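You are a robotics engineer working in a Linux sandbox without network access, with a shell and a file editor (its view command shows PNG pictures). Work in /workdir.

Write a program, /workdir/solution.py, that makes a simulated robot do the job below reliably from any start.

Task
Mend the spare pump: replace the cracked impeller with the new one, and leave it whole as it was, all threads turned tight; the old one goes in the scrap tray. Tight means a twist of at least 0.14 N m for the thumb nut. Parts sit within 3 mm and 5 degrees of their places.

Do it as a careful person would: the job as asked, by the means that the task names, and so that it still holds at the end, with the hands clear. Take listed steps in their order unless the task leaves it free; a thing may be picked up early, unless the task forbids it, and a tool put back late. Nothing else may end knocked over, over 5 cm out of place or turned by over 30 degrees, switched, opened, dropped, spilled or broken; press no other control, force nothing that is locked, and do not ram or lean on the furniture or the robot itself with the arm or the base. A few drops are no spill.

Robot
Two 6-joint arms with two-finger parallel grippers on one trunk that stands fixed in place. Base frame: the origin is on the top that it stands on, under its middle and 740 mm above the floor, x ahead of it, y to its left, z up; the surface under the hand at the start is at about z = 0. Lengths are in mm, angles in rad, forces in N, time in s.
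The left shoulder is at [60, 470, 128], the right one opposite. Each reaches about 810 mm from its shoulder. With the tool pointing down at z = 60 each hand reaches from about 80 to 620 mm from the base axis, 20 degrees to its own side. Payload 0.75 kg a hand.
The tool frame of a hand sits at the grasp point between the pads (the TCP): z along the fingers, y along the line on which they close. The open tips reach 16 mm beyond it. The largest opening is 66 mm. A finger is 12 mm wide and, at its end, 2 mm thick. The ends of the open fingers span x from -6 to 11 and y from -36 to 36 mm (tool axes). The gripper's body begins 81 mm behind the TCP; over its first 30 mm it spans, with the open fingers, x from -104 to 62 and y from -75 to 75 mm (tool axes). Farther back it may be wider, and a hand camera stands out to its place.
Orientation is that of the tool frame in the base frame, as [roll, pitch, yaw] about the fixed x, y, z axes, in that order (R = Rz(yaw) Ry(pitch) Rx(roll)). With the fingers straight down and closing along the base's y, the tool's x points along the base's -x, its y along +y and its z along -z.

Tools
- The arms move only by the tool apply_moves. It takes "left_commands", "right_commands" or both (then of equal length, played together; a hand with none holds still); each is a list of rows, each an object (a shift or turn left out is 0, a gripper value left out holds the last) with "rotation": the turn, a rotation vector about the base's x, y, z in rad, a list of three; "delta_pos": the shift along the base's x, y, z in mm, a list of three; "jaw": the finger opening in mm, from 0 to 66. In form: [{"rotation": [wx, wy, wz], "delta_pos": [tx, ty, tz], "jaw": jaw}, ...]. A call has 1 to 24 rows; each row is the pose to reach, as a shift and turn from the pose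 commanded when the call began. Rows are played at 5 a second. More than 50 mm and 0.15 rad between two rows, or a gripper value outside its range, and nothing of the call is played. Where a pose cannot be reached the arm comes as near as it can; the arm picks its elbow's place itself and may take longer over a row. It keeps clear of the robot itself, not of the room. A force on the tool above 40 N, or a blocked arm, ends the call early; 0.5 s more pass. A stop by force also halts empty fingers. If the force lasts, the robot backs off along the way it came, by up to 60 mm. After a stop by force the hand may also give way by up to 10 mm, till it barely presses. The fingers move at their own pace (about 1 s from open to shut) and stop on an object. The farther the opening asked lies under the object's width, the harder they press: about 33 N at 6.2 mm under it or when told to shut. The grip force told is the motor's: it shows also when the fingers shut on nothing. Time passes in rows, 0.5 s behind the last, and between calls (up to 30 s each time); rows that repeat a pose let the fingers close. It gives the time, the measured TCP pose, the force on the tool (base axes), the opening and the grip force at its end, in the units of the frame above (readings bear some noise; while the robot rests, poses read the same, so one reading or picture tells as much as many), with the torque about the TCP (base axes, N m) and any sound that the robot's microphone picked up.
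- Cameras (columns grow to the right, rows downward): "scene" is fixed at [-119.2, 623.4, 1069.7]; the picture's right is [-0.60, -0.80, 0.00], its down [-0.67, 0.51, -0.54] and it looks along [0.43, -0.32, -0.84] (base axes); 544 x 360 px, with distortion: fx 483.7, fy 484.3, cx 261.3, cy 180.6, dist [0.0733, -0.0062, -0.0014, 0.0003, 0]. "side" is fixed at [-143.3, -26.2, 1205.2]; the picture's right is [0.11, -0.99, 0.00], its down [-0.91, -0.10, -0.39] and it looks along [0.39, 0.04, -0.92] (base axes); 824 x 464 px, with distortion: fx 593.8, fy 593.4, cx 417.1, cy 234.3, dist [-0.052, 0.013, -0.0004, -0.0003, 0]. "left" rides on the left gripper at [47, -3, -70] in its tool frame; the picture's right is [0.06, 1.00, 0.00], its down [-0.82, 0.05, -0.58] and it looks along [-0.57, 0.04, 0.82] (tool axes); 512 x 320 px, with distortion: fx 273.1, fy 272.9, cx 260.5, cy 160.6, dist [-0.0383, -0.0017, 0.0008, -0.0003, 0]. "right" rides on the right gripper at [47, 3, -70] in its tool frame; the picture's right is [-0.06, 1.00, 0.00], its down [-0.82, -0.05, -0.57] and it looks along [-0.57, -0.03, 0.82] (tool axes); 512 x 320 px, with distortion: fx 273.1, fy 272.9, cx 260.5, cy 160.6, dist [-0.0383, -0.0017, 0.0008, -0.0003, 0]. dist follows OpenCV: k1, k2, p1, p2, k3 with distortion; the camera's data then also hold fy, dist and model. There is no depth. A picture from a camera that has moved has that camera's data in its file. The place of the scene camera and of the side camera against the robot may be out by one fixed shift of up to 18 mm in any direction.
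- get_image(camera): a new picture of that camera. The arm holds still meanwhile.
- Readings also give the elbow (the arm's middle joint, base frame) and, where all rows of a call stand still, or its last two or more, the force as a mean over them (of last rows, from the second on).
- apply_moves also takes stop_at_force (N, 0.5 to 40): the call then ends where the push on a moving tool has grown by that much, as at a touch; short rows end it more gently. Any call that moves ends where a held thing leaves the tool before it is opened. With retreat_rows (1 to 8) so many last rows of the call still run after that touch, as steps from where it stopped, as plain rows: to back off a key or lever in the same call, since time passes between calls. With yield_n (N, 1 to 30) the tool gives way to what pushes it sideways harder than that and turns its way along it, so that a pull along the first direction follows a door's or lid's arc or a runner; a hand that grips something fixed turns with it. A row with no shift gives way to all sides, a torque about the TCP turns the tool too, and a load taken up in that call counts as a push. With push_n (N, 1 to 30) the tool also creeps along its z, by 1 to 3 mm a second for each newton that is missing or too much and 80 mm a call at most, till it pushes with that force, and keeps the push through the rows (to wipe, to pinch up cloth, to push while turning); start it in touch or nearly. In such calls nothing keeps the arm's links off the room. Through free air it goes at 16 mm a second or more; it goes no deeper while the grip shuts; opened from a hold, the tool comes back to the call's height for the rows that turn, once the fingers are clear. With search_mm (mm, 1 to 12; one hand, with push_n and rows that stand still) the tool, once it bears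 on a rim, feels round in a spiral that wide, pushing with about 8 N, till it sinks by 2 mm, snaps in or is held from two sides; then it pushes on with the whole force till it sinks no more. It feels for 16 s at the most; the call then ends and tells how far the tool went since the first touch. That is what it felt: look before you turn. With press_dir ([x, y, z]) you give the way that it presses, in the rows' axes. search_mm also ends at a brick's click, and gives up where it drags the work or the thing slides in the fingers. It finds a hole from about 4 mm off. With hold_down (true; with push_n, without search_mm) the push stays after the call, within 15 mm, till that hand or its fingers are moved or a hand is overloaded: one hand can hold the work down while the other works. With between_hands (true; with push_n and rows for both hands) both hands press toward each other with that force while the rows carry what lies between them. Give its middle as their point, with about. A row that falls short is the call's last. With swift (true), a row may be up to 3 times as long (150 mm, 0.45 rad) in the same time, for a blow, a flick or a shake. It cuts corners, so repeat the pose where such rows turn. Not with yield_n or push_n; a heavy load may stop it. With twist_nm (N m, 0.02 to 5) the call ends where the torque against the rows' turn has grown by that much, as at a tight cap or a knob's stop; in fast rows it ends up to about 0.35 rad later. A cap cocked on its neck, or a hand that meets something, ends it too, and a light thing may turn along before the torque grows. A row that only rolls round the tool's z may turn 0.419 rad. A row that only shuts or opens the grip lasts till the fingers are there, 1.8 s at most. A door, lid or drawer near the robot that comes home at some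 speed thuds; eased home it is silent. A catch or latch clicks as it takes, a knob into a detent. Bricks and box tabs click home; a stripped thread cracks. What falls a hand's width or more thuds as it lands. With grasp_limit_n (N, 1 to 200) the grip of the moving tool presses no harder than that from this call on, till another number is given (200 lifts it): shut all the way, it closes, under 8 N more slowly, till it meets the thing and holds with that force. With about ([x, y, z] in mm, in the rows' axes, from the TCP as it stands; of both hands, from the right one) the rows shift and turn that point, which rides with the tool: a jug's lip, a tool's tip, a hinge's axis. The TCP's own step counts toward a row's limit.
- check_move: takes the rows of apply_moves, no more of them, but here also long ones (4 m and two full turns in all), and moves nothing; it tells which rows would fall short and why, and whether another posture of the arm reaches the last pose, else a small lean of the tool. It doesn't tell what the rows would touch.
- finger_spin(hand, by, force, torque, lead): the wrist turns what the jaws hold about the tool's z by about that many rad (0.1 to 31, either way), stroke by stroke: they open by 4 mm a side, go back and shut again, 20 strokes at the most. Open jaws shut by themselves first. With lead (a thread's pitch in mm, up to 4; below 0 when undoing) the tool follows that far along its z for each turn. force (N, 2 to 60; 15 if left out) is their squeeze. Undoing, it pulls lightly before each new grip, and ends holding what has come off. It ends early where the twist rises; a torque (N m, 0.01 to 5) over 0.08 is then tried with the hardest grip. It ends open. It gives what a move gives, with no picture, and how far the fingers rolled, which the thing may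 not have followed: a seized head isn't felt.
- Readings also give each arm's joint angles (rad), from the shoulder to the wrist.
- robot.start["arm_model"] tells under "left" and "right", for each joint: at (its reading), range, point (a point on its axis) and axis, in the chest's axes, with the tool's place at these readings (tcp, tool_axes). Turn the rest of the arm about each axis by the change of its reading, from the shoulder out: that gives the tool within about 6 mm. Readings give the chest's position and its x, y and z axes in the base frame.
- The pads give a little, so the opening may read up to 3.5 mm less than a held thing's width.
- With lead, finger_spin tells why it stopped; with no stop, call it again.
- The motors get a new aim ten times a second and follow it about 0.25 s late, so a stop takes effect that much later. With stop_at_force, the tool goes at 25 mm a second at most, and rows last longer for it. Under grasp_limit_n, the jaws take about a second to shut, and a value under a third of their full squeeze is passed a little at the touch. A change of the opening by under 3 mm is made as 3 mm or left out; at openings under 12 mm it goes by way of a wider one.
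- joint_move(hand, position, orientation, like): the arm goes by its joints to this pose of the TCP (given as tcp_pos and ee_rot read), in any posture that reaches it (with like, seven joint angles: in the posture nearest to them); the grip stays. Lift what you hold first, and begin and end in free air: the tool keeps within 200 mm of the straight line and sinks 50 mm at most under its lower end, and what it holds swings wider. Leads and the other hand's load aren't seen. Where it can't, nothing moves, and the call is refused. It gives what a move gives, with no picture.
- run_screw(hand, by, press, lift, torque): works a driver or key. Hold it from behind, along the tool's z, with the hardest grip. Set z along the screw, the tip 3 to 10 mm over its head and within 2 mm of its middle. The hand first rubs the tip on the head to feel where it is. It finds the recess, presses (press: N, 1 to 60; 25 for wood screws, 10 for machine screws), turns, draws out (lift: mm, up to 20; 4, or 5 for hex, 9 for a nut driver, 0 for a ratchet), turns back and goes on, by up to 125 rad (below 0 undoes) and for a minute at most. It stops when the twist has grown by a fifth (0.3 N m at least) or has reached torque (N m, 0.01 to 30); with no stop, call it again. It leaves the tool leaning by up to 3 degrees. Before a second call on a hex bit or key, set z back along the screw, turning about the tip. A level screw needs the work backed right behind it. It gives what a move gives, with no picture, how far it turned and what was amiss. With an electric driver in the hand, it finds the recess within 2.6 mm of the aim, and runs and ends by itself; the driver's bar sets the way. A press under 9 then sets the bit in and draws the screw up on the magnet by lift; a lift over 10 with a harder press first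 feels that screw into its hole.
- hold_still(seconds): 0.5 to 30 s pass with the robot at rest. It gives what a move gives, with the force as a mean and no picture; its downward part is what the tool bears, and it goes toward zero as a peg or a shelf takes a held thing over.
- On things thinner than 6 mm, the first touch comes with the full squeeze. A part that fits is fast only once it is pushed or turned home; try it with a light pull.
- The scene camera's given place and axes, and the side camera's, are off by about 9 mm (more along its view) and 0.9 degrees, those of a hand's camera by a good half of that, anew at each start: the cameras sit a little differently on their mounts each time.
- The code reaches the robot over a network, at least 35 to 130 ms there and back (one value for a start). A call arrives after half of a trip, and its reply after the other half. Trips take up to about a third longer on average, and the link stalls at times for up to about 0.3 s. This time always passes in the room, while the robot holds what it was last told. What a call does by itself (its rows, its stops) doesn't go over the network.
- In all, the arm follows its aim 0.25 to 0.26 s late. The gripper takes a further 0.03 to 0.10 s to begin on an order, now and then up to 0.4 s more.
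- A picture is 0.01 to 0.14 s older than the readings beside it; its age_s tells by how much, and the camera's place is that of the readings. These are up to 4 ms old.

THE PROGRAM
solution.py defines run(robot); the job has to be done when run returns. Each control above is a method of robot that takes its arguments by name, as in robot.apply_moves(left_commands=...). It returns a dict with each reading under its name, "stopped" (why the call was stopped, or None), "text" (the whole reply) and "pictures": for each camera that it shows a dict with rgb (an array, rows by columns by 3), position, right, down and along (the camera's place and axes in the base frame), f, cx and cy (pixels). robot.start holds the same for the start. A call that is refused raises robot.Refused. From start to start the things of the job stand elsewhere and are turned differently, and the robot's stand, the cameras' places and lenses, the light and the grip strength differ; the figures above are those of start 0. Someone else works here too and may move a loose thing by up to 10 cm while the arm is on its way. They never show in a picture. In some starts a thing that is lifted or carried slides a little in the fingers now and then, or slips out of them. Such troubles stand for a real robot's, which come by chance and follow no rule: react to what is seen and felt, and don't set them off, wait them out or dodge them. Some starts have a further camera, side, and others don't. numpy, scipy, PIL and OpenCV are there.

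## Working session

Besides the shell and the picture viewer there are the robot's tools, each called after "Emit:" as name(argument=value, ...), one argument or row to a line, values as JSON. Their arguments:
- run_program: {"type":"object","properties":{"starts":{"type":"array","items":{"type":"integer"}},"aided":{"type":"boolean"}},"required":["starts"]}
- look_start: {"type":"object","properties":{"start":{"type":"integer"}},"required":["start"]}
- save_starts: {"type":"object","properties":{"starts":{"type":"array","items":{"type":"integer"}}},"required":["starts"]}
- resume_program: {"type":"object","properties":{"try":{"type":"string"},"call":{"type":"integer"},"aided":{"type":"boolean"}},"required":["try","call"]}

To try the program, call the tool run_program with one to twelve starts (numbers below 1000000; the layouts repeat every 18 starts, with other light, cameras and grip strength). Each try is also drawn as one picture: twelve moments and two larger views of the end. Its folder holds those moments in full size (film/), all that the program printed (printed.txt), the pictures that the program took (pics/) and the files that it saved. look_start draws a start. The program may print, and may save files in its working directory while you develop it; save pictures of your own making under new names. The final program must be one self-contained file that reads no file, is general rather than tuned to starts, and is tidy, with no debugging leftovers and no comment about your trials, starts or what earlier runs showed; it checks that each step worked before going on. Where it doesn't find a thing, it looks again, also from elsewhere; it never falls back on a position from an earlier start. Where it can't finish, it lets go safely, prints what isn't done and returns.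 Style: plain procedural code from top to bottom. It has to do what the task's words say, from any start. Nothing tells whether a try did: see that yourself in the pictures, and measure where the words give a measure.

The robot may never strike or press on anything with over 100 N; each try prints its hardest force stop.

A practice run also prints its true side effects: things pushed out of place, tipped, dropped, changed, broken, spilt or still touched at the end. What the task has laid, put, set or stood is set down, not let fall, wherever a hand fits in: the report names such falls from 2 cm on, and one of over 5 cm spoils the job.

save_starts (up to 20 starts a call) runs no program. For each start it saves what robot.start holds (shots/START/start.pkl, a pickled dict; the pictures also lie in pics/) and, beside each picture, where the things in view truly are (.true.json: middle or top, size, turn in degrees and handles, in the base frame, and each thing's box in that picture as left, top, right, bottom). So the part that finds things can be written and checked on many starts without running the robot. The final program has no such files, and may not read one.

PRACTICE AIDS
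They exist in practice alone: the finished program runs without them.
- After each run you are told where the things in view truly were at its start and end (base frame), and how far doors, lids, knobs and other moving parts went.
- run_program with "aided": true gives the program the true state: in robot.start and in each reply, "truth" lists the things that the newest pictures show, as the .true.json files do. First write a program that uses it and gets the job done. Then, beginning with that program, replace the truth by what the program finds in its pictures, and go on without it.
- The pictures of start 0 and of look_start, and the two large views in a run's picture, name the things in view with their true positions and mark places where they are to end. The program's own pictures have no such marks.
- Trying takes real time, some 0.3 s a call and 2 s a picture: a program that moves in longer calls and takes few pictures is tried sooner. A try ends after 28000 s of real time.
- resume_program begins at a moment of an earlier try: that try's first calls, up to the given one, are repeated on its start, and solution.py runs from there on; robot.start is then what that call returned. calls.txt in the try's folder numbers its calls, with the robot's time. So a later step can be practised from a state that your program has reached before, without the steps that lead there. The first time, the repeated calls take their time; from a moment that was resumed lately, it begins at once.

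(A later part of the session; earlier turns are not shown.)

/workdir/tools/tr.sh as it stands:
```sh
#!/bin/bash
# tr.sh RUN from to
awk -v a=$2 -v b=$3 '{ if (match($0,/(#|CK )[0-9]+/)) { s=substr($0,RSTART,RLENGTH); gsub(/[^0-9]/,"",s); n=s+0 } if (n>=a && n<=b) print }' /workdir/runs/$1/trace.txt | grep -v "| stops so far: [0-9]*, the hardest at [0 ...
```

```bash
cd /workdir; echo S4; tools/tr.sh 031_start4 60 81 200 | grep -v "File\|^ *[~^]" | head -32; echo S5; tools/tr.sh 031_start5 345 380 200 | head -45
```

```text
S4
 #60 t123 feel_down(0,) -0.1 hand [129.68 -25.66 21.03] lean [1.98 1.19] yaw29.0 F [-2.1, 2.8, 0.1] Tz -0.06 jaw 19.2 33.4
 #63 fit_standing first nut share 0.88 [371.15 117.01 -0.06] moved [ 0.06 0.84 -0. ] yaw 27.4
CK 63 == unscrew second nut 
 #65 t130 roll(4.15,) hand [130.43 -26.96 193.98] lean [0.15 1.91] yaw151.5 F [4.1, -4.8, 2.5] Tz 0.02 jaw 30.4 0.0
 #68 pump fit 0.93 [ 0.05 -0.13 -0.11] [ 0.4 -0.48 0.61]
 #70 t137 line_up() hand [-20.71 43.29 161.63] lean [-0.27 0.42] yaw139.6 F [0.6, 0.0, 1.9] Tz 0.03 jaw 30.4 0.1
 #73 t140 lower_to(144.2,) 1.0 hand [-20.37 43.84 144.5 ] lean [-0.04 0.02] yaw139.4 F [0.5, 0.2, 3.4] Tz -0.03 jaw 30.4 0.0
 #74 t141 grasp() 1.0 hand [-21.53 43.75 142.63] lean [-0.31 0.26] yaw139.4 F [-1.8, 0.4, 2.5] Tz -0.01 jaw 19.6 33.2
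 #75 t144 roll(-5.6, 0.71) hand [-21.11 43.47 143.48] lean [ 0.34 -0.16] yaw100.0 F [0.1, 1.4, 2.9] Tz -0.05 jaw 19.6 32.5
 #77 apply_moves | stopped in row 14 (left hand): the arm was blocked (hand on something outside); the commanded pose is now the measured one
 #77 t150 roll(5.6, 1.45) stopped in row 14 (left hand): the arm was blocked (hand on something outside); the commanded pose is now the measured one hand [ -7.89 51.57 138.52] lean [-0.23 0.5 ] yaw175
 #78 t151 grasp() 0.0 hand [ -9.28 43.25 138.48] lean [ 0.11 -1.18] yaw177.4 F [4.7, -14.1, -2.6] Tz 0.56 jaw 14.0 33.0
 #80 apply_moves | stopped in row 3 (left hand): the force on the tool passed its limit at 58 N (the readings are from after the stop); the commanded pose is now the measured one
 #81 apply_moves | stopped in row 2 (left hand): the force on the tool passed its limit at 60 N (the readings are from after the stop); the commanded pose is now the measured one
Traceback (most recent call last):
<run_path>.Failed: the arm met something on its way

S5
 #345 fit_standing first nut share 0.00 [146.14 15.25 -1.64] moved [3.51 7.51 0. ] yaw 51.8
 #347 t627 roll(0.45,) hand [ 7.06 -140.63 187.5 ] lean [-0.72 -0.19] yaw-79.6 F [0.0, 1.7, -3.4] Tz -0.03 jaw 29.5 0.0
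 likely first nut [array([ 76.32, -56.46]), array([ 76.38, -56.43]), array([ 76.36, -56.45]), array([ 76.39, -56.44])]
 #352 fit_standing first nut share 1.00 [ 76.91 -56.31 -0. ] moved [ 0.59 0.14 -0. ] yaw 6.2
 #354 fit_standing first nut share 0.93 [ 77.44 -56.45 -0. ] moved [ 0.53 -0.14 0. ] yaw 6.5
 #357 t640 line_up() hand [ -57.57 -201.33 36.01] lean [-0.29 0.34] yaw-88.2 F [0.3, -2.1, 1.8] Tz 0.04 jaw 29.5 0.1
 #360 t643 lower_to(20.5,) 1.0 hand [ -56.02 -203.27 20.53] lean [-0.16 -0.18] yaw-88.1 F [-0.9, -0.5, 2.4] Tz 0.0 jaw 29.5 0.0
 #361 t644 grasp() 1.0 hand [ -56.05 -202.78 19.68] lean [-0.16 -0.12] yaw-88.1 F [-0.4, -3.4, 6.8] Tz 0.04 jaw 19.4 33.3
 #366 t654 roll(-2.78,) hand [ 0.97 1.72 193.59] lean [0.13 0.89] yaw82.5 F [0.0, -0.5, -1.0] Tz 0.04 jaw 19.4 32.7
 #369 pump fit 0.87 [-0.37 -0.15 -0.06] [ 1.09 -0.91 0.3 ]
 #369 fit_grip share 0.86 [ 1.47 0.16 20.83] tilt [-0.58 -0.31] yaw 91.8
 #373 t663 line_up(20.5, 0.4) hand [ 47.69 1.23 158.88] lean [0.17 0.84] yaw97.0 F [1.2, -2.4, 0.6] Tz 0.01 jaw 19.4 32.7
 #374 pump fit 0.85 [-0.19 -0.04 0.08] [ 0.24 0.05 -0.13]
 #374 fit_grip share 0.89 [ 0.72 0.15 21.89] tilt [-0.19 -0.38] yaw 96.0
Traceback (most recent call last):
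 File "solution.py", line 1416, in run
 try: f(robot)
 ~^^^^^^^
 File "solution.py", line 1450, in run
 mend()
 ~~~~^^
 File "solution.py", line 1360, in mend
 see_through(screw_on, name)
 ~~~~~~~~~~~^^^^^^^^^^^^^^^^
 File "solution.py", line 1340, in see_through
 if step(name):
 ~~~~^^^^^^
 File "solution.py", line 1425, in g
 r=f(*a,**k)
 File "solution.py", line 1298, in screw_on
 start_thread(name)
 ~~~~~~~~~~~~^^^^^^
 File "solution.py", line 1253, in start_thread
 insert(name, high - 0.06)
 ~~~~~~^^^^^^^^^^^^^^^^^^^
 File "solution.py", line 1214, in insert
 line_up(shift(z=item.entry + 7) @ target @ inv(S.grip), item.grip, 0.4)
 ~~~~~~~^^^^^^^^^^^^^^^^^^^^^^^^^^^^^^^^^^^^^^^^^^^^^^^^^^^^^^^^^^^^^^^^
 File "solution.py", line 1425, in g
 r=f(*a,**k)
 File "solution.py", line 490, in line_up
 raise Failed("a pose is out of the arm's reach")
<run_path>.Failed: a pose is out of the arm's reach
```

```bash
cd /workdir; echo S8; tools/tr.sh 031_start8 445 490 220 | head -40; echo S13; tools/tr.sh 031_start13 610 700 180 | grep -v "pump fit" | head -50
```

```text
S8
 #449 fit_standing second nut share 0.93 [ 72.76 258.38 -0.66] moved [ 1.05 0.49 -0. ] yaw 72.9
 #451 fit_standing second nut share 0.93 [ 73.04 258.87 -0.66] moved [0.27 0.48 0. ] yaw 75.2
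 #452 t757 line_up() hand [-136.64 154.13 36.95] lean [-0.07 -0.12] yaw170.7 F [0.7, -0.8, 2.8] Tz 0.0 jaw 30.4 0.1
 #454 t759 lower_to(19.84,) 1.0 hand [-135.81 154.6 20.26] lean [-0.08 0.05] yaw170.4 F [1.0, -0.7, 2.3] Tz -0.04 jaw 30.4 0.1
 #455 t760 grasp() 1.0 hand [-135.8 154.53 19.63] lean [-0.09 0.11] yaw170.4 F [0.7, 1.3, 7.2] Tz -0.01 jaw 19.8 32.8
 #458 t767 roll(-4.55,) hand [-138.32 156.64 190.18] lean [-0.22 0.82] yaw71.5 F [-0.4, -0.5, -1.0] Tz -0.03 jaw 19.8 33.2
 #461 pump fit 0.79 [-0.39 0.37 0.14] [-0.59 -0.98 0.18]
 #461 fit_grip share 0.91 [-0.75 0.13 20.7 ] tilt [-1.76 -0.15] yaw -85.0
 #464 t775 line_up(20.5, 0.4) hand [-19.93 41.68 158.38] lean [-0.11 1.94] yaw90.4 F [1.2, -2.9, 2.3] Tz -0.01 jaw 19.8 32.9
 #465 pump fit 0.84 [-0.17 0.01 0.05] [ 0.17 -0.11 0.45]
 #465 fit_grip share 0.94 [-0.8 0.17 20.86] tilt [-2.17 -0.21] yaw -84.9
 #469 t782 line_up(20.5, 0.4) hand [-19.71 42.34 160.98] lean [0.1 2.07] yaw90.8 F [0.8, -3.8, 1.8] Tz 0.0 jaw 19.8 32.7
 #471 t787 feel_down(123.7, 6) 8.5 hand [-18.51 43.45 153. ] lean [0.39 1.94] yaw90.6 F [0.2, 0.2, -0.8] Tz 0.01 jaw 19.8 32.7
 #472 apply_moves | the left tool went since the first touch: [9.3, 9.0, -3.5]
 #473 t806 feel_down(123.7, 10) 4.9 hand [ -9.24 51. 149.39] lean [0.23 1.51] yaw89.8 F [0.0, -1.2, 1.9] Tz 0.0 jaw 19.8 32.9
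 #474 t810 roll(5.51, -2.0) hand [ -8.67 50.36 148.79] lean [0.21 1.19] yaw134.2 F [1.1, -2.0, 1.4] Tz -0.03 jaw 19.8 32.6
 #476 t813 comes_off(12, 10) 0.0 hand [ -8.51 49.99 150.23] lean [0.22 1.19] yaw134.0 F [0.7, -1.7, 2.5] Tz -0.01 jaw 19.8 32.8
 #478 apply_moves | heard: thud, thud
 #480 t820 roll(-5.6,) hand [ -8.03 49.91 189.25] lean [-0.72 -0.46] yaw94.4 F [2.9, -4.7, 1.1] Tz -0.01 jaw 29.8 0.0
 #483 pump fit 0.58 [0.18 0.05 0.15] [-0.08 0.25 -1.23]
 #485 t825 line_up() hand [-20.11 43.83 164.58] lean [0.14 0.15] yaw92.7 F [0.4, -1.2, 2.4] Tz 0.04 jaw 29.8 0.0
 #487 t827 lower_to(148.39,) 1.0 hand [-19.42 44.31 148.88] lean [0.19 0.05] yaw92.5 F [1.0, -0.8, 2.8] Tz 0.04 jaw 29.8 0.0
 #488 t828 grasp() 0.0 hand [-21.27 43.69 147.14] lean [-0.1 0.3] yaw92.3 F [-1.0, -0.8, 5.6] Tz -0.01 jaw 4.3 33.1
S13
 #612 t1050 roll(-4.54,) hand [ 82.85 173.26 191.43] lean [-0.73 0.18] yaw112.7 F [0.8, -0.6, -0.2] Tz 0.04 jaw 20.0 32.8
 #615 fit_grip share 0.81 [-0.29 0.08 20.64] tilt [-0.51 -0.19] yaw -71.6
 #621 t1065 line_up(20.5, 0.4) hand [-19.82 -43.87 157.78] lean [0.25 0.65] yaw74.9 F [-0.1, -4.1, 1.7] Tz 0.0 jaw 20.0 32.6
 #622 fit_grip share 0.75 [-0.39 0.28 21.07] tilt [-0.73 -0.2 ] yaw -71.7
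 #626 t1073 line_up(20.5, 0.4) hand [-20.28 -44.79 161.68] lean [0.39 0.6 ] yaw74.7 F [0.8, -3.2, 1.7] Tz 0.03 jaw 20.0 32.8
 #628 t1078 feel_down(123.7, 6) 7.0 hand [-18.59 -42.96 151.76] lean [0.53 0.39] yaw74.2 F [-0.1, 0.6, -1.2] Tz 0.01 jaw 20.0 32.9
 #629 t1081 roll(5.51, -2.0) hand [-19.39 -43.24 151.46] lean [0.29 0.3 ] yaw119.0 F [-0.3, 1.3, 1.3] Tz 0.01 jaw 20.0 32.9
 #630 t1084 comes_off(12, 10) 1.0 hand [-19.42 -41.33 157.04] lean [0.27 1.22] yaw118.4 F [-0.5, 2.1, -3.4] Tz -0.02 jaw 20.0 33.3
 #632 t1088 roll(-5.52,) hand [-18.34 -45.44 191.13] lean [-0.98 0.49] yaw74.4 F [0.9, -5.9, 1.0] Tz 0.02 jaw 20.0 33.2
 #635 fit_grip share 0.81 [-0.43 0.39 21.2 ] tilt [-0.88 -0.18] yaw -71.9
 #637 t1094 line_up(20.5, 0.4) hand [-20.07 -44.41 160.47] lean [0.45 0.94] yaw74.7 F [-0.2, -1.6, 1.6] Tz 0.05 jaw 20.0 32.5
 #638 fit_grip share 0.85 [-0.59 0.42 21.39] tilt [-0.7 -0.05] yaw -72.1
 #641 t1100 line_up(20.5, 0.4) hand [-20.12 -44.1 159.53] lean [0.12 0.94] yaw74.5 F [0.2, -5.0, 2.3] Tz 0.0 jaw 20.0 32.7
 #643 t1105 feel_down(123.7, 6) 6.3 hand [-19.43 -44.04 151.33] lean [0.37 0.4 ] yaw74.5 F [0.6, 0.8, -0.7] Tz -0.03 jaw 20.0 33.1
 #644 t1109 roll(5.52, -2.0) hand [-19.65 -44.24 150.84] lean [0.31 0.22] yaw118.4 F [-0.2, -0.7, 2.3] Tz -0.02 jaw 20.0 33.2
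 #645 t1111 comes_off(12, 10) 1.0 hand [-20.26 -41.38 155.26] lean [0.14 1.35] yaw118.0 F [-0.4, 2.5, -2.6] Tz -0.01 jaw 20.0 32.5
 #647 t1116 roll(-5.52,) hand [-19.11 -44.99 191.07] lean [-0.78 0.33] yaw74.1 F [-0.1, -5.7, 1.5] Tz 0.02 jaw 20.0 33.2
 #650 fit_grip share 0.83 [-0.52 0.45 21.4 ] tilt [-1.01 0.01] yaw -72.2
 #654 t1125 line_up(20.5, 0.4) hand [-20.51 -44.43 160.49] lean [0.28 1.12] yaw74.1 F [-0.1, -1.6, 2.0] Tz 0.05 jaw 20.0 33.3
 #655 fit_grip share 0.85 [-0.62 0.42 21.5 ] tilt [-0.83 0.13] yaw -72.3
 #662 t1138 line_up(20.5, 0.4) hand [-19.98 -45.02 160.86] lean [0.09 0.73] yaw73.9 F [0.4, -2.9, 0.4] Tz -0.01 jaw 20.0 32.8
 #664 t1144 feel_down(123.7, 6) 7.1 hand [-19.21 -44.39 152.29] lean [0.15 0.39] yaw74.2 F [-1.1, 2.0, -1.0] Tz 0.03 jaw 20.0 32.8
 #665 t1147 roll(5.51, -2.0) hand [-18.4 -44.9 151.72] lean [0.04 0.14] yaw118.6 F [0.3, -2.1, 4.1] Tz 0.02 jaw 20.0 33.4
 #666 t1150 comes_off(12, 10) 1.0 hand [-19.07 -41.9 156.44] lean [-0.14 1.33] yaw118.0 F [0.1, 1.4, -3.9] Tz -0.02 jaw 20.0 32.8
 #668 t1154 roll(-5.52,) hand [-18.86 -46.37 189.36] lean [-0.77 -0.05] yaw73.8 F [0.2, -5.4, 1.5] Tz 0.01 jaw 20.0 33.0
 #672 fit_grip share 0.79 [-0.57 0.45 21.53] tilt [-1.05 0.2 ] yaw -72.4
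 #674 t1160 line_up(20.5, 0.4) hand [-19.81 -44.87 160.25] lean [0.23 1.1 ] yaw73.9 F [-0.2, -0.8, 2.4] Tz 0.04 jaw 20.0 32.9
 #675 fit_grip share 0.88 [-0.59 0.38 21.48] tilt [-0.91 0.31] yaw -72.5
 #678 t1166 line_up(20.5, 0.4) hand [-20.26 -44.17 160.13] lean [0.2 1.16] yaw74.1 F [0.4, -2.3, 1.8] Tz 0.04 jaw 20.0 33.1
 #680 t1171 feel_down(123.7, 6) 6.9 hand [-19.35 -44.5 152.09] lean [0.01 0.9 ] yaw74.0 F [-0.8, 2.7, -1.3] Tz -0.03 jaw 20.0 32.7
 #681 t1175 roll(5.51, -2.0) hand [-20. -44.51 151.3 ] lean [-0.16 0.76] yaw118.6 F [0.6, -1.1, -0.2] Tz -0.01 jaw 20.0 32.6
 #682 t1177 comes_off(12, 10) 1.0 hand [-20.42 -40.72 155.5 ] lean [-0.37 2.11] yaw117.9 F [0.8, 0.7, -3.4] Tz -0.04 jaw 20.0 32.9
 #684 t1182 roll(-5.52,) hand [-17.45 -45.69 192.48] lean [-1.03 -0.56] yaw74.1 F [0.8, -4.7, -0.6] Tz -0.02 jaw 20.0 33.0
 #687 fit_grip share 0.83 [-0.47 0.38 21.35] tilt [-1.06 0.36] yaw -72.5
 #692 t1193 line_up(20.5, 0.4) hand [-19.69 -44.75 160.1 ] lean [-0.16 1.23] yaw74.1 F [0.3, -3.5, 1.8] Tz 0.03 jaw 20.0 33.1
 #693 fit_grip share 0.85 [-0.55 0.36 21.43] tilt [-0.88 0.48] yaw -72.7
 #697 t1201 line_up(20.5, 0.4) hand [-19.85 -44.54 161.39] lean [-0.29 0.92] yaw74.0 F [0.9, -3.5, 1.3] Tz 0.0 jaw 20.0 33.3
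 #699 t1206 feel_down(123.7, 6) 6.5 hand [-17.2 -43.56 151.58] lean [-0.12 0.59] yaw73.6 F [-0.2, -3.9, 2.8] Tz 0.03 jaw 20.0 33.0
Traceback (most recent call last):
 File "solution.py", line 1416, in run
 try: f(robot)
 ~^^^^^^^
 File "solution.py", line 1450, in run
 mend()
 ~~~~^^
 File "solution.py", line 1360, in mend
 see_through(screw_on, name)
 ~~~~~~~~~~~^^^^^^^^^^^^^^^^
 File "solution.py", line 1340, in see_through
 if step(name):
```

```bash
cd /workdir && wc -l src/*.py && cat build.sh && cat src/10_head.py src/20_vision.py
```

```text
   95 src/10_head.py
  177 src/20_vision.py
   89 src/30_shapes.py
  191 src/40_arm.py
  202 src/50_calib.py
  113 src/60_table.py
  494 src/70_steps.py
   58 src/dev.py
   27 src/x0.py
    4 src/x1.py
 1450 total
#!/bin/bash
# usage: build.sh [experiment file]
cd /workdir
if [ -z "$1" ]; then cat src/[0-9]*.py > solution.py; else cat src/[0-9]*.py src/dev.py src/x0.py $1 > solution.py; fi
cat src/[0-9]*.py > tools/lib.py
python3 -m py_compile solution.py
"""Replace the pump's impeller with the left hand, guided by its camera.

Lengths are in mm and angles in rad. Poses are 4x4 matrices in the base frame.
The frame of each part has its origin on the part's axis, at its underside.
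"""
from types import SimpleNamespace

import cv2
import numpy as np
from numpy.linalg import inv, norm
from scipy import ndimage
from scipy.optimize import least_squares
from scipy.spatial.transform import Rotation

# The pump, in its own frame: origin on the table under the shaft, outlet toward -x.
DECK = 83.0
STUD_ANGLES = np.radians([0.0, 115.0, -115.0])
STUD_CIRCLE = 48.0
STUD_TOP = 132.5
NUT_SEAT = 123.7
OVER_ALL = 168.0
PITCH = 0.8
THREAD = 4.9
TIGHT = 0.21

# The hand.
DOWN = np.diag([-1.0, 1.0, -1.0])
TIP = 16.0
JOINTS = [0, 1, 3, 4, 5, 6]
SHAKE = np.array([8.0, 0.0, 0.0, 8.0, 0.0, 25.0]) / 1000
SAG = np.array([0.0, 7.0, 8.0, 0.0, 0.0, 0.0]) / 1000
# Boxes round the fingers, camera, rail and bracket: height over the TCP, back, front, half width.
HAND_BOXES = [(-TIP, -11, 6, 24), (0, -16, 13, 33), (15, -21, 20, 40), (30, -26, 26, 47), (54, -63, 0, 18),
              (66, -24, 24, 76), (81, -35, 108, 24)]

S = SimpleNamespace()


class Failed(Exception):
    """A step did not work and cannot be put right."""


class Slipped(Failed):
    """The held part has left the fingers."""


# ---------------------------------------------------------------- geometry

def frame(rotation=np.eye(3), origin=(0, 0, 0)):
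    pose = np.eye(4)
    pose[:3, :3] = rotation
    pose[:3, 3] = origin
    return pose


def shift(x=0.0, y=0.0, z=0.0):
    return frame(origin=(x, y, z))


def turn(vector):
    return Rotation.from_rotvec(vector).as_matrix()


def spin(angle):
    return frame(turn([0, 0, angle]))


def rotvec(matrix):
    return Rotation.from_matrix(matrix[:3, :3]).as_rotvec()


def nudge(six):
    return frame(turn(six[:3]), six[3:])


def apply(pose, points):
    return np.asarray(points, float) @ pose[:3, :3].T + pose[:3, 3]


def heading(pose):
    return np.arctan2(pose[1, 0], pose[0, 0])


def wrap(angle, period=2 * np.pi):
    return (angle + period / 2) % period - period / 2


def hand_down(position, yaw):
    """The tool pointing straight down, its camera looking toward the direction yaw."""
    return frame(turn([0, 0, yaw]) @ DOWN, position)


def hand_yaw(pose):
    return np.arctan2(-pose[0, 1], pose[1, 1])


# ---------------------------------------------------------------- pictures

def project(view, points):
    """Pixels of points that are given in the camera's frame."""
    depth = np.maximum(points[..., 2], 1.0)
    x, y = points[..., 0] / depth, points[..., 1] / depth
    k1, k2, p1, p2 = view.dist[:4]
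    r2 = np.minimum(x * x + y * y, 2.0)
    k = 1 + k1 * r2 + k2 * r2 * r2
    u = x * k + 2 * p1 * x * y + p2 * (r2 + 2 * x * x)
    v = y * k + p1 * (r2 + 2 * y * y) + 2 * p2 * x * y
    return np.stack([u, v], -1) * view.focal + view.centre


def pixels(view, points):
    return project(view, apply(inv(view.pose), points))


def sample(image, uv, outside=None):
    """Values of an image at an array of pixels of any shape."""
    flat = uv.reshape(-1, 2).astype(np.float32)
    grid = np.resize(flat, (len(flat) // 1024 + 1, 1024, 2))
    border = cv2.BORDER_REPLICATE if outside is None else cv2.BORDER_CONSTANT
    values = cv2.remap(image, grid, None, cv2.INTER_LINEAR, borderMode=border, borderValue=outside or 0)
    return values.reshape((-1,) + image.shape[2:])[:len(flat)].reshape(uv.shape[:-1] + image.shape[2:])


def make_view(picture):
    """A picture as brightness, red against blue and green against both, with its camera."""
    log = np.log(cv2.GaussianBlur(picture["rgb"].astype(np.float32), (0, 0), 0.6) + 25)
    red, green, blue = cv2.split(log)
    axes = np.array([picture["right"], picture["down"], picture["along"]]).T
    return SimpleNamespace(
        colour=cv2.merge([(red + green + blue) / 3, red - blue, green - (red + blue) / 2]),
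        pose=frame(turn(rotvec(axes)), picture["position"]),
        focal=np.array([picture["f"], picture.get("fy", picture["f"])]),
        centre=np.array([picture["cx"], picture["cy"]]),
        dist=np.array(picture.get("dist", np.zeros(5)), float),
        blind=np.pad(np.zeros(np.array(red.shape) - 6, np.float32), 3, constant_values=1))


# ---------------------------------------------------------------- fitting shapes to pictures
# A shape is a list of items (kind, pose, sizes...). "drum" and "block" are solids that hide
# what lies behind them; the other kinds are edges that should show in a picture.

def placed(shape, pose):
    return [(item[0], pose @ item[1]) + item[2:] for item in shape]


def solids(shape):
    return [item for item in shape if item[0] in ("drum", "block")]


def hidden(points, eye, shape):
    """Which of the points the solids of a shape hide from the eye."""
    out = np.zeros(len(points), bool)
    for kind, pose, *size in solids(shape):
        local = inv(pose)
        start = apply(local, eye)
        ray = apply(local, points) - start
        length = norm(ray, axis=1)
        ray = ray / length[:, None] + 1e-9
        if kind == "drum":
            radius, bottom, top = size
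            a = ray[:, 0] ** 2 + ray[:, 1] ** 2
            b = ray[:, :2] @ start[:2]
            root = np.sqrt(np.maximum(b * b - a * (start[:2] @ start[:2] - (radius - 0.15) ** 2), 0))
            ends = (np.array([[bottom + 0.1], [top - 0.1]]) - start[2]) / ray[:, 2]
            enter = np.maximum((-b - root) / a, ends.min(0))
            leave = np.minimum((-b + root) / a, ends.max(0))
        else:
            ends = (np.array([np.add(size[0], 0.1), np.add(size[1], -0.1)])[:, None] - start) / ray
            enter, leave = ends.min(0).max(1), ends.max(0).min(1)
        out |= (leave > np.maximum(enter, 0)) & (enter < length - 0.6)
    return out


def outline(shape, eye):
    """Points along the edges of a shape as seen from the eye, and the edges' directions there."""
    points, directions = [np.zeros((0, 3))], [np.zeros((0, 3))]
    for kind, pose, *size in shape:
        if kind in ("drum", "block"):
            continue
        x, y, _ = apply(inv(pose), eye)
        steps = (np.arange(size[-1]) + 0.5) / size[-1]
        if kind == "line":
            start, end = np.array(size[:2], float)
            along = start + steps[:, None] * (end - start)
            way = np.tile((end - start) / norm(end - start), (len(steps), 1))
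        elif kind == "sides":
            radius, bottom, top = size[:3]
            if np.hypot(x, y) < 1.3 * radius:
                continue
            angle = np.repeat(np.arctan2(y, x) + np.array([1, -1]) * np.arccos(radius / np.hypot(x, y)), len(steps))
            along = np.c_[radius * np.cos(angle), radius * np.sin(angle), np.tile(bottom + steps * (top - bottom), 2)]
            way = np.tile([0.0, 0.0, 1.0], (len(angle), 1))
        else:
            radius, height = size[:2]
            angle = 2 * np.pi * steps
            near = x * np.cos(angle) + y * np.sin(angle) > radius
            angle = angle[{"ring": near | ~near, "near": near, "far": ~near}[kind]]
            along = np.c_[radius * np.cos(angle), radius * np.sin(angle), np.full(len(angle), height)]
            way = np.c_[-np.sin(angle), np.cos(angle), np.zeros(len(angle))]
        points.append(apply(pose, along))
        directions.append(way @ pose[:3, :3].T)
    return np.vstack(points), np.vstack(directions)


def edges_in_view(view, shape, pose, others=()):
    """The edge points of a shape that the camera can see, their pixels and their normals."""
    to_camera = inv(view.pose) @ pose
    eye = inv(to_camera)[:3, 3]
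    points, directions = outline(shape, eye)
    uv = project(view, apply(to_camera, points))
    along = project(view, apply(to_camera, points + 0.1 * directions)) - uv
    normal = along[:, ::-1] * [1, -1] / (norm(along, axis=1)[:, None] + 1e-9)
    seen = sample(view.blind, uv, 1) < 0.1
    seen[seen] = ~hidden(points[seen], eye, list(shape) + placed(others, inv(pose)))
    return points[seen], uv[seen], normal[seen]


def edge_offsets(view, uv, normal, reach):
    """For each point, how far along its normal the picture has steps in colour (inf: none)."""
    steps = np.arange(-reach - 1.5, reach + 1.51, 0.5)
    line = uv[:, None] + normal[:, None] * steps[:, None]
    aside = (normal[:, ::-1] * [1, -1])[:, None]
    profile = np.mean([sample(view.colour, line + k * aside) for k in (-1, 0, 1)], 0)
    slope = norm(profile[:, 4:] - profile[:, :-4], axis=2) / 2
    before, here, after = slope[:, :-2], slope[:, 1:-1], slope[:, 2:]
    peak = (here >= before) & (here > after) & (here > 0.03) & (here > 0.3 * slope.max(1)[:, None])
    offset = steps[3:-3] + 0.25 * (before - after) / np.minimum(before - 2 * here + after, -1e-9)
    return np.where(peak, offset, np.inf)


def slide_onto_edges(view, shape, pose, reach, others=()):
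    """The pose shifted across the view to where the shape's outline meets the most contrast."""
    points, uv, normal = edges_in_view(view, shape, pose, others)
    if len(points) < 10:
        return pose
    keep = slice(None, None, len(points) // 200 + 1)
    grid = np.linspace(-reach, reach, 2 * int(reach / 1.5) + 1)
    moves = np.stack(np.meshgrid(grid, grid), -1).reshape(-1, 2)
    at, across = uv[keep, None] + moves, 1.5 * normal[keep, None]
    smooth = cv2.GaussianBlur(view.colour, (0, 0), 1.0)
    contrast = norm(sample(smooth, at + across) - sample(smooth, at - across), axis=2)
    best = moves[(np.minimum(contrast, 0.3) * (1 - sample(view.blind, at, 1))).mean(0).argmax()]
    depth = np.median(apply(inv(view.pose) @ pose, points)[:, 2])
    return shift(*view.pose[:3, :2] @ (best * depth / view.focal)) @ pose


def fit_shape(view, shape, pose, slack, others=(), reaches=(6, 4, 3, 2), prior=None):
    """Fit a shape's pose to the picture's edges, held to the prior by the six slacks.

    Returns the pose and the share of the shape's visible edges that the picture shows.
    """
    prior = pose if prior is None else prior
    stiffness = 1 / np.square(slack)
    to_camera = inv(view.pose)
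    for reach in reaches:
        points, uv, normal = edges_in_view(view, shape, pose, others)
        if len(points) < 12:
            return pose, 0.0
        offsets = edge_offsets(view, uv, normal, reach)
        for _ in range(4):
            now = project(view, apply(to_camera @ pose, points))
            gaps = offsets - ((now - uv) * normal).sum(1)[:, None]
            gap = np.clip(gaps[np.arange(len(gaps)), np.abs(gaps).argmin(1)], -99, 99)
            weight = (np.abs(gap) < reach) / (1 + (3 * gap / reach) ** 2)
            slope = np.stack([((project(view, apply(to_camera @ pose @ nudge(e), points)) - now) * normal).sum(1)
                              for e in np.eye(6) * 1e-4], 1) / 1e-4
            off = inv(prior) @ pose
            pull = stiffness * np.r_[rotvec(off), off[:3, 3]]
            pose = pose @ nudge(np.linalg.solve(slope.T @ (slope * weight[:, None]) + np.diag(stiffness),
                                                slope.T @ (weight * gap) - pull))
    return pose, float(np.mean(np.abs(gap) < 1.0))
```

```bash
cd /workdir && cat src/30_shapes.py src/40_arm.py
```

```text
# ---------------------------------------------------------------- the shapes of the things

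def stud_pose(index, height=0.0):
    return spin(STUD_ANGLES[index]) @ shift(STUD_CIRCLE, 0, height)


def stand_shape():
    here = frame()
    shape = [("drum", here, 57.5, 75, DECK), ("block", here, (-50, -30, 17), (30, 30, 72)),
             ("far", here, 57.5, DECK, 100), ("near", here, 57.5, 74.8, 100),
             ("ring", here, 34.15, DECK, 60), ("ring", here, 31.15, DECK, 60)]
    for index in range(3):
        stud = stud_pose(index)
        shape += [("drum", stud, 2.3, DECK, 132), ("sides", stud, 2.2, 86, 120, 10), ("near", stud, 2.2, DECK, 8),
                  ("sides", stud, 2.5, 125, 131, 3), ("far", stud, 2.5, 131.8, 8)]
    for quarter in range(4):
        side = spin(quarter * np.pi / 2)
        shape += [("line", side, (74.7, -73, 17), (74.7, 73, 17), 24),
                  ("ring", side @ shift(62.1, 62.1), 4.2, 17.2, 12)]
    return shape


def housing_shape():
    here = frame()
    outlet = frame(turn([0, -np.pi / 2, 0]), (0, 0, 17))
    shape = [("drum", here, 35.1, 0, 39.3), ("drum", here, 12.1, 39, 67.8), ("drum", outlet, 11, 0, 63),
             ("ring", here, 35.1, 38.8, 60), ("near", here, 35.1, 0, 60), ("sides", here, 35.1, 3, 37, 8),
             ("ring", here, 9.3, 67.8, 24), ("sides", outlet, 10.7, 38, 54, 6)]
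    for index in range(3):
        boss = stud_pose(index)
        shape += [("drum", boss, 7.82, 0, 40.1), ("block", boss, (-16, -3, 0), (-4, 3, 38)),
                  ("sides", boss, 7.82, 3, 38, 8), ("near", boss, 7.82, 0, 16), ("far", boss, 7.82, 40.1, 20),
                  ("ring", boss, 3.16, 40.1, 10)]
    return shape


def nut_shape():
    here = frame()
    return [("drum", here, 10.3, 6.5, 15.8), ("drum", here, 6.7, 0, 7),
            ("far", here, 10.3, 15.6, 48), ("near", here, 10.3, 6.5, 48), ("sides", here, 10.3, 7.3, 14.8, 4),
            ("ring", here, 2.55, 16, 16)]


def cap_shape():
    here = frame()
    return [("drum", here, 7.6, 0, 11), ("far", here, 7.65, 10.3, 56), ("near", here, 7.65, 0, 56),
            ("sides", here, 7.65, 1, 10, 6)]


def impeller_shape():
    here = frame()
    shape = [("drum", here, 25.1, 0, 2.3), ("far", here, 25.1, 2.3, 60), ("near", here, 25.1, 0.2, 60),
             ("drum", here, 8.5, 0, 21.3), ("ring", here, 8.5, 21.3, 30), ("sides", here, 8.5, 13, 20, 4)]
    for quarter in range(4):
        vane = spin(quarter * np.pi / 2)
        shape += [("block", vane, (8, -1.25, 1), (25.1, 1.25, 12.1)), ("line", vane, (3.25, -2.4, 22), (3.25, 2.4, 22), 4)]
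        shape += [("line", vane, (10, side, 12.1), (24, side, 12.1), 6) for side in (-1.25, 1.25)]
    return shape


# For each part: its seat on the pump, its size and symmetry; the TCP's height over its underside in the grip, its
# width there and the opening to come with; how far over its seat it meets its stud or shaft, how far over it
# a light push leaves it, and the push that takes it home.
IMPELLER = dict(shape=impeller_shape(), seat=shift(z=85), radius=25, height=22, symmetry=4,
                grip=30, width=15.3, jaw=30, entry=28.5, rest=17.5, push=23)
CAP = dict(shape=cap_shape(), seat=shift(z=107.6), radius=8, height=12, symmetry=60,
           grip=17.5, width=13.7, jaw=28, entry=5.9, rest=1.5, push=16)
HOUSING = dict(shape=housing_shape(), seat=shift(z=DECK), radius=62, height=68, symmetry=1,
               grip=63, width=22.7, jaw=38, entry=49.5, rest=1.5, push=0)
NUT = dict(shape=nut_shape(), radius=11, height=16, symmetry=60,
           grip=20.5, width=19.4, jaw=30, entry=8.8, rest=5.3, push=0)
NUTS = ["first nut", "second nut", "third nut"]
PARTS = {name: SimpleNamespace(**values) for name, values in [
    ("old impeller", IMPELLER), ("new impeller", IMPELLER), ("cap", CAP), ("housing", HOUSING),
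    *[(name, dict(NUT, seat=stud_pose(index, NUT_SEAT))) for index, name in enumerate(NUTS)]]}
STAND = stand_shape()


def pump_shape(without=None):
    """The stand with the parts that are on it now."""
    return STAND + [item for name, pose in S.fitted.items() if name != without for item in placed(PARTS[name].shape, pose)]


def finger_corners(opening, side):
    """Corners of a finger's outline from the hand camera: outer edge, tip and far edge."""
    corners = np.array([(15.1, 15.4, -15), (9.1, 1.6, TIP), (9.1, 0, TIP), (-0.8, -0.1, TIP), (-12, 3, -15)])
    return (corners + [0, opening / 2, 0]) * [1, side, 1]


# ---------------------------------------------------------------- the arm

def arm(joints):
    """The tool's pose at these joint angles, and its Jacobian (turn first, then shift)."""
    pose, axes, points = shift(*S.chest), [], []
    for angle, index in zip(joints, JOINTS):
        axis = np.array(S.model["axis"][index]) / norm(S.model["axis"][index])
        point = np.array(S.model["point"][index])
        axes.append(pose[:3, :3] @ axis)
        points.append(apply(pose, point))
        rotation = turn(axis * (angle - S.model["at"][index]))
        pose = pose @ frame(rotation, point - rotation @ point)
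    pose = pose @ frame(turn(rotvec(np.array(S.model["tool_axes"]).T)), S.model["tcp"])
    return pose, np.vstack([np.transpose(axes), np.cross(axes, pose[:3, 3] - np.array(points)).T])


def difference(goal, pose):
    return np.r_[rotvec(goal[:3, :3] @ pose[:3, :3].T), goal[:3, 3] - pose[:3, 3]]


def true_pose(joints):
    """Where the tool really is at these joint readings."""
    return S.correction @ arm(joints + S.offsets)[0]


def hand():
    return true_pose(S.joints)


def outward(point):
    """The direction from the shoulder to a point: the hand's yaw with the wrist in mid range."""
    return np.arctan2(point[1] - S.shoulder[1], point[0] - S.shoulder[0])


def hand_at(position, twist):
    """The tool pointing down, with the wrist turned by the twist from mid range."""
    return hand_down(position, outward(position) + twist)


def twist_of(pose):
    return wrap(hand_yaw(pose) - outward(pose[:3, 3]))


def joints_for(goal, near=None):
    """The joint readings that put the tool at the goal, or None where it is out of reach."""
    goal = inv(S.correction) @ goal
    if near is None:
        near = np.array([-outward(goal[:3, 3]), 0.1, 1.7, 0, 1.35, twist_of(goal)])
    joints = near + S.offsets
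    for _ in range(25):
        pose, jacobian = arm(joints)
        error = difference(goal, pose)
        if norm(error * [200, 200, 200, 1, 1, 1]) < 0.01:
            joints = joints - S.offsets
            joints[5] = wrap(joints[5])
            return joints if np.all(joints > S.limits[:, 0]) and np.all(joints < S.limits[:, 1]) else None
        step = np.linalg.solve(jacobian, error)
        joints = joints + step * min(1, 0.4 / np.abs(step).max())
    return None


def read(reply):
    """Take in the readings of a reply."""
    S.reply = reply
    S.joints = np.array(reply["left_joint angles"])[JOINTS]
    S.opening = reply["left_opening"]
    return reply


def command(rows, **options):
    """Play rows on the left hand. Returns why they were stopped, or None."""
    stopped = read(S.robot.apply_moves(left_commands=rows, **options))["stopped"]
    if S.held and S.opening < S.width - 4:
        raise Slipped(f"the {S.held} slipped out of the fingers")
    return stopped


def play(path, jaw=None, **options):
    """Move through a list of joint angles, taken relative to the present readings."""
    last = S.joints
    for first in range(0, len(path), 20):
        origin = arm(last - SAG)[0]
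        steps = [difference(arm(joints - SAG)[0], origin) for joints in path[first:first + 20]]
        rows = [{"rotation": step[:3].tolist(), "delta_pos": step[3:].tolist()} for step in steps]
        if jaw is not None:
            rows[0]["jaw"] = jaw
        stopped = command(rows, **options)
        if stopped:
            return stopped
        last = path[first + len(rows) - 1]
    return None


def move(goal, step=30.0, jaw=None, **options):
    """Move the tool in a straight line. Returns why it was stopped, or None."""
    start, end = hand(), joints_for(goal)
    if end is None:
        raise Failed("a pose is out of the arm's reach")
    count = int(max(norm(goal[:3, 3] - start[:3, 3]) / step, np.abs(end - S.joints).max() / 0.08)) + 1
    path = []
    for part in np.arange(1, count + 1) / count:
        joints = S.joints + part * (end - S.joints)
        pose = true_pose(joints)
        pose[:3, 3] = start[:3, 3] + part * (goal[:3, 3] - start[:3, 3])
        on_line = joints_for(pose, joints)
        path.append(joints if on_line is None else on_line)
    return play(path, jaw, **options)


def go(goal, step=30.0, jaw=None):
    """Move through free air to within a few millimetres of a pose."""
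    for _ in range(3):
        if move(goal, step, jaw):
            raise Failed("the arm met something on its way")
        error = difference(goal, hand())
        if norm(error[3:]) < 8 and norm(error[:3]) < 0.04:
            return
    raise Failed("the arm does not get where it is sent")


def line_up(goal, depth=TIP, within=0.6):
    """Bring the point this deep along the fingers over its goal.

    Each try ends with the same short way down, so the joints' friction always pulls the same way.
    """
    target = joints_for(goal)
    if target is None:
        raise Failed("a pose is out of the arm's reach")
    away = joint_step(9) + SHAKE
    for attempt in range(9):
        aim = S.joints + (target - S.joints) * (1 if attempt < 2 else 0.7)
        if play([aim + away * part for part in (1, 1, 0.6, 0.3, 0.1, 0)]):
            raise Failed("the arm met something on its way")
        error = difference(goal @ shift(z=depth), hand() @ shift(z=depth))
        if norm(error[3:5]) < within + 0.08 * attempt and abs(error[5]) < 2.5 and norm(error[:3]) < 0.012:
            break


def joint_step(rise):
    """The change of the joints that raises the tool by so much."""
    return np.linalg.solve(arm(S.joints + S.offsets)[1], [0, 0, 0, 0, 0, rise])


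def climb(rise, step=10.0, **options):
    """Move straight up, or down if the rise is negative."""
    return move(shift(z=rise) @ hand(), step, **options)


def lower_to(height):
    """Creep down to a height of the tool. Returns whether it got there without a touch."""
    for _ in range(6):
        left = hand()[2, 3] - height
        if left < 0.7:
            return True
        if climb(-max(left - 1.5, 0.7 * left, 1.0), 4, stop_at_force=10):
            break
    return hand()[2, 3] - height < 2


def roll(angle, rise=0.0, pace=0.4, **options):
    """Turn the wrist alone, clockwise from above, while the hand rises by so much."""
    change = joint_step(rise) - [0, 0, 0, 0, 0, angle]
    count = int(abs(angle) / pace) + 1
    return play([S.joints + change * k / count for k in range(1, count + 1)], **options)


def set_jaw(opening):
    command([{"jaw": opening}] * 3)
    return S.opening


def look():
    """A picture from the hand camera, with its calibrated pose and the fingers blanked out."""
    view = make_view(S.robot.get_image(camera="left")["pictures"]["left"])
    view.joints, view.opening = S.joints, S.opening
    return aim_view(view) if S.mount is not None else view


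def aim_view(view):
    view.pose = true_pose(view.joints) @ S.mount
    fingers = np.zeros(view.blind.shape, np.uint8)
    for side in (-1, 1):
        corners = project(view, apply(inv(S.mount), finger_corners(view.opening, side)))
        outer = corners[1] + 20 * (corners[0] - corners[1])
        inner = corners[3] + 20 * (corners[4] - corners[3])
        cv2.fillPoly(fingers, [np.round([outer, *corners[1:4], inner]).astype(np.int32)], 1)
    view.fingers = fingers
    view.blind = np.maximum(view.blind, cv2.dilate(fingers, np.ones((7, 7), np.uint8)))
    return view
```

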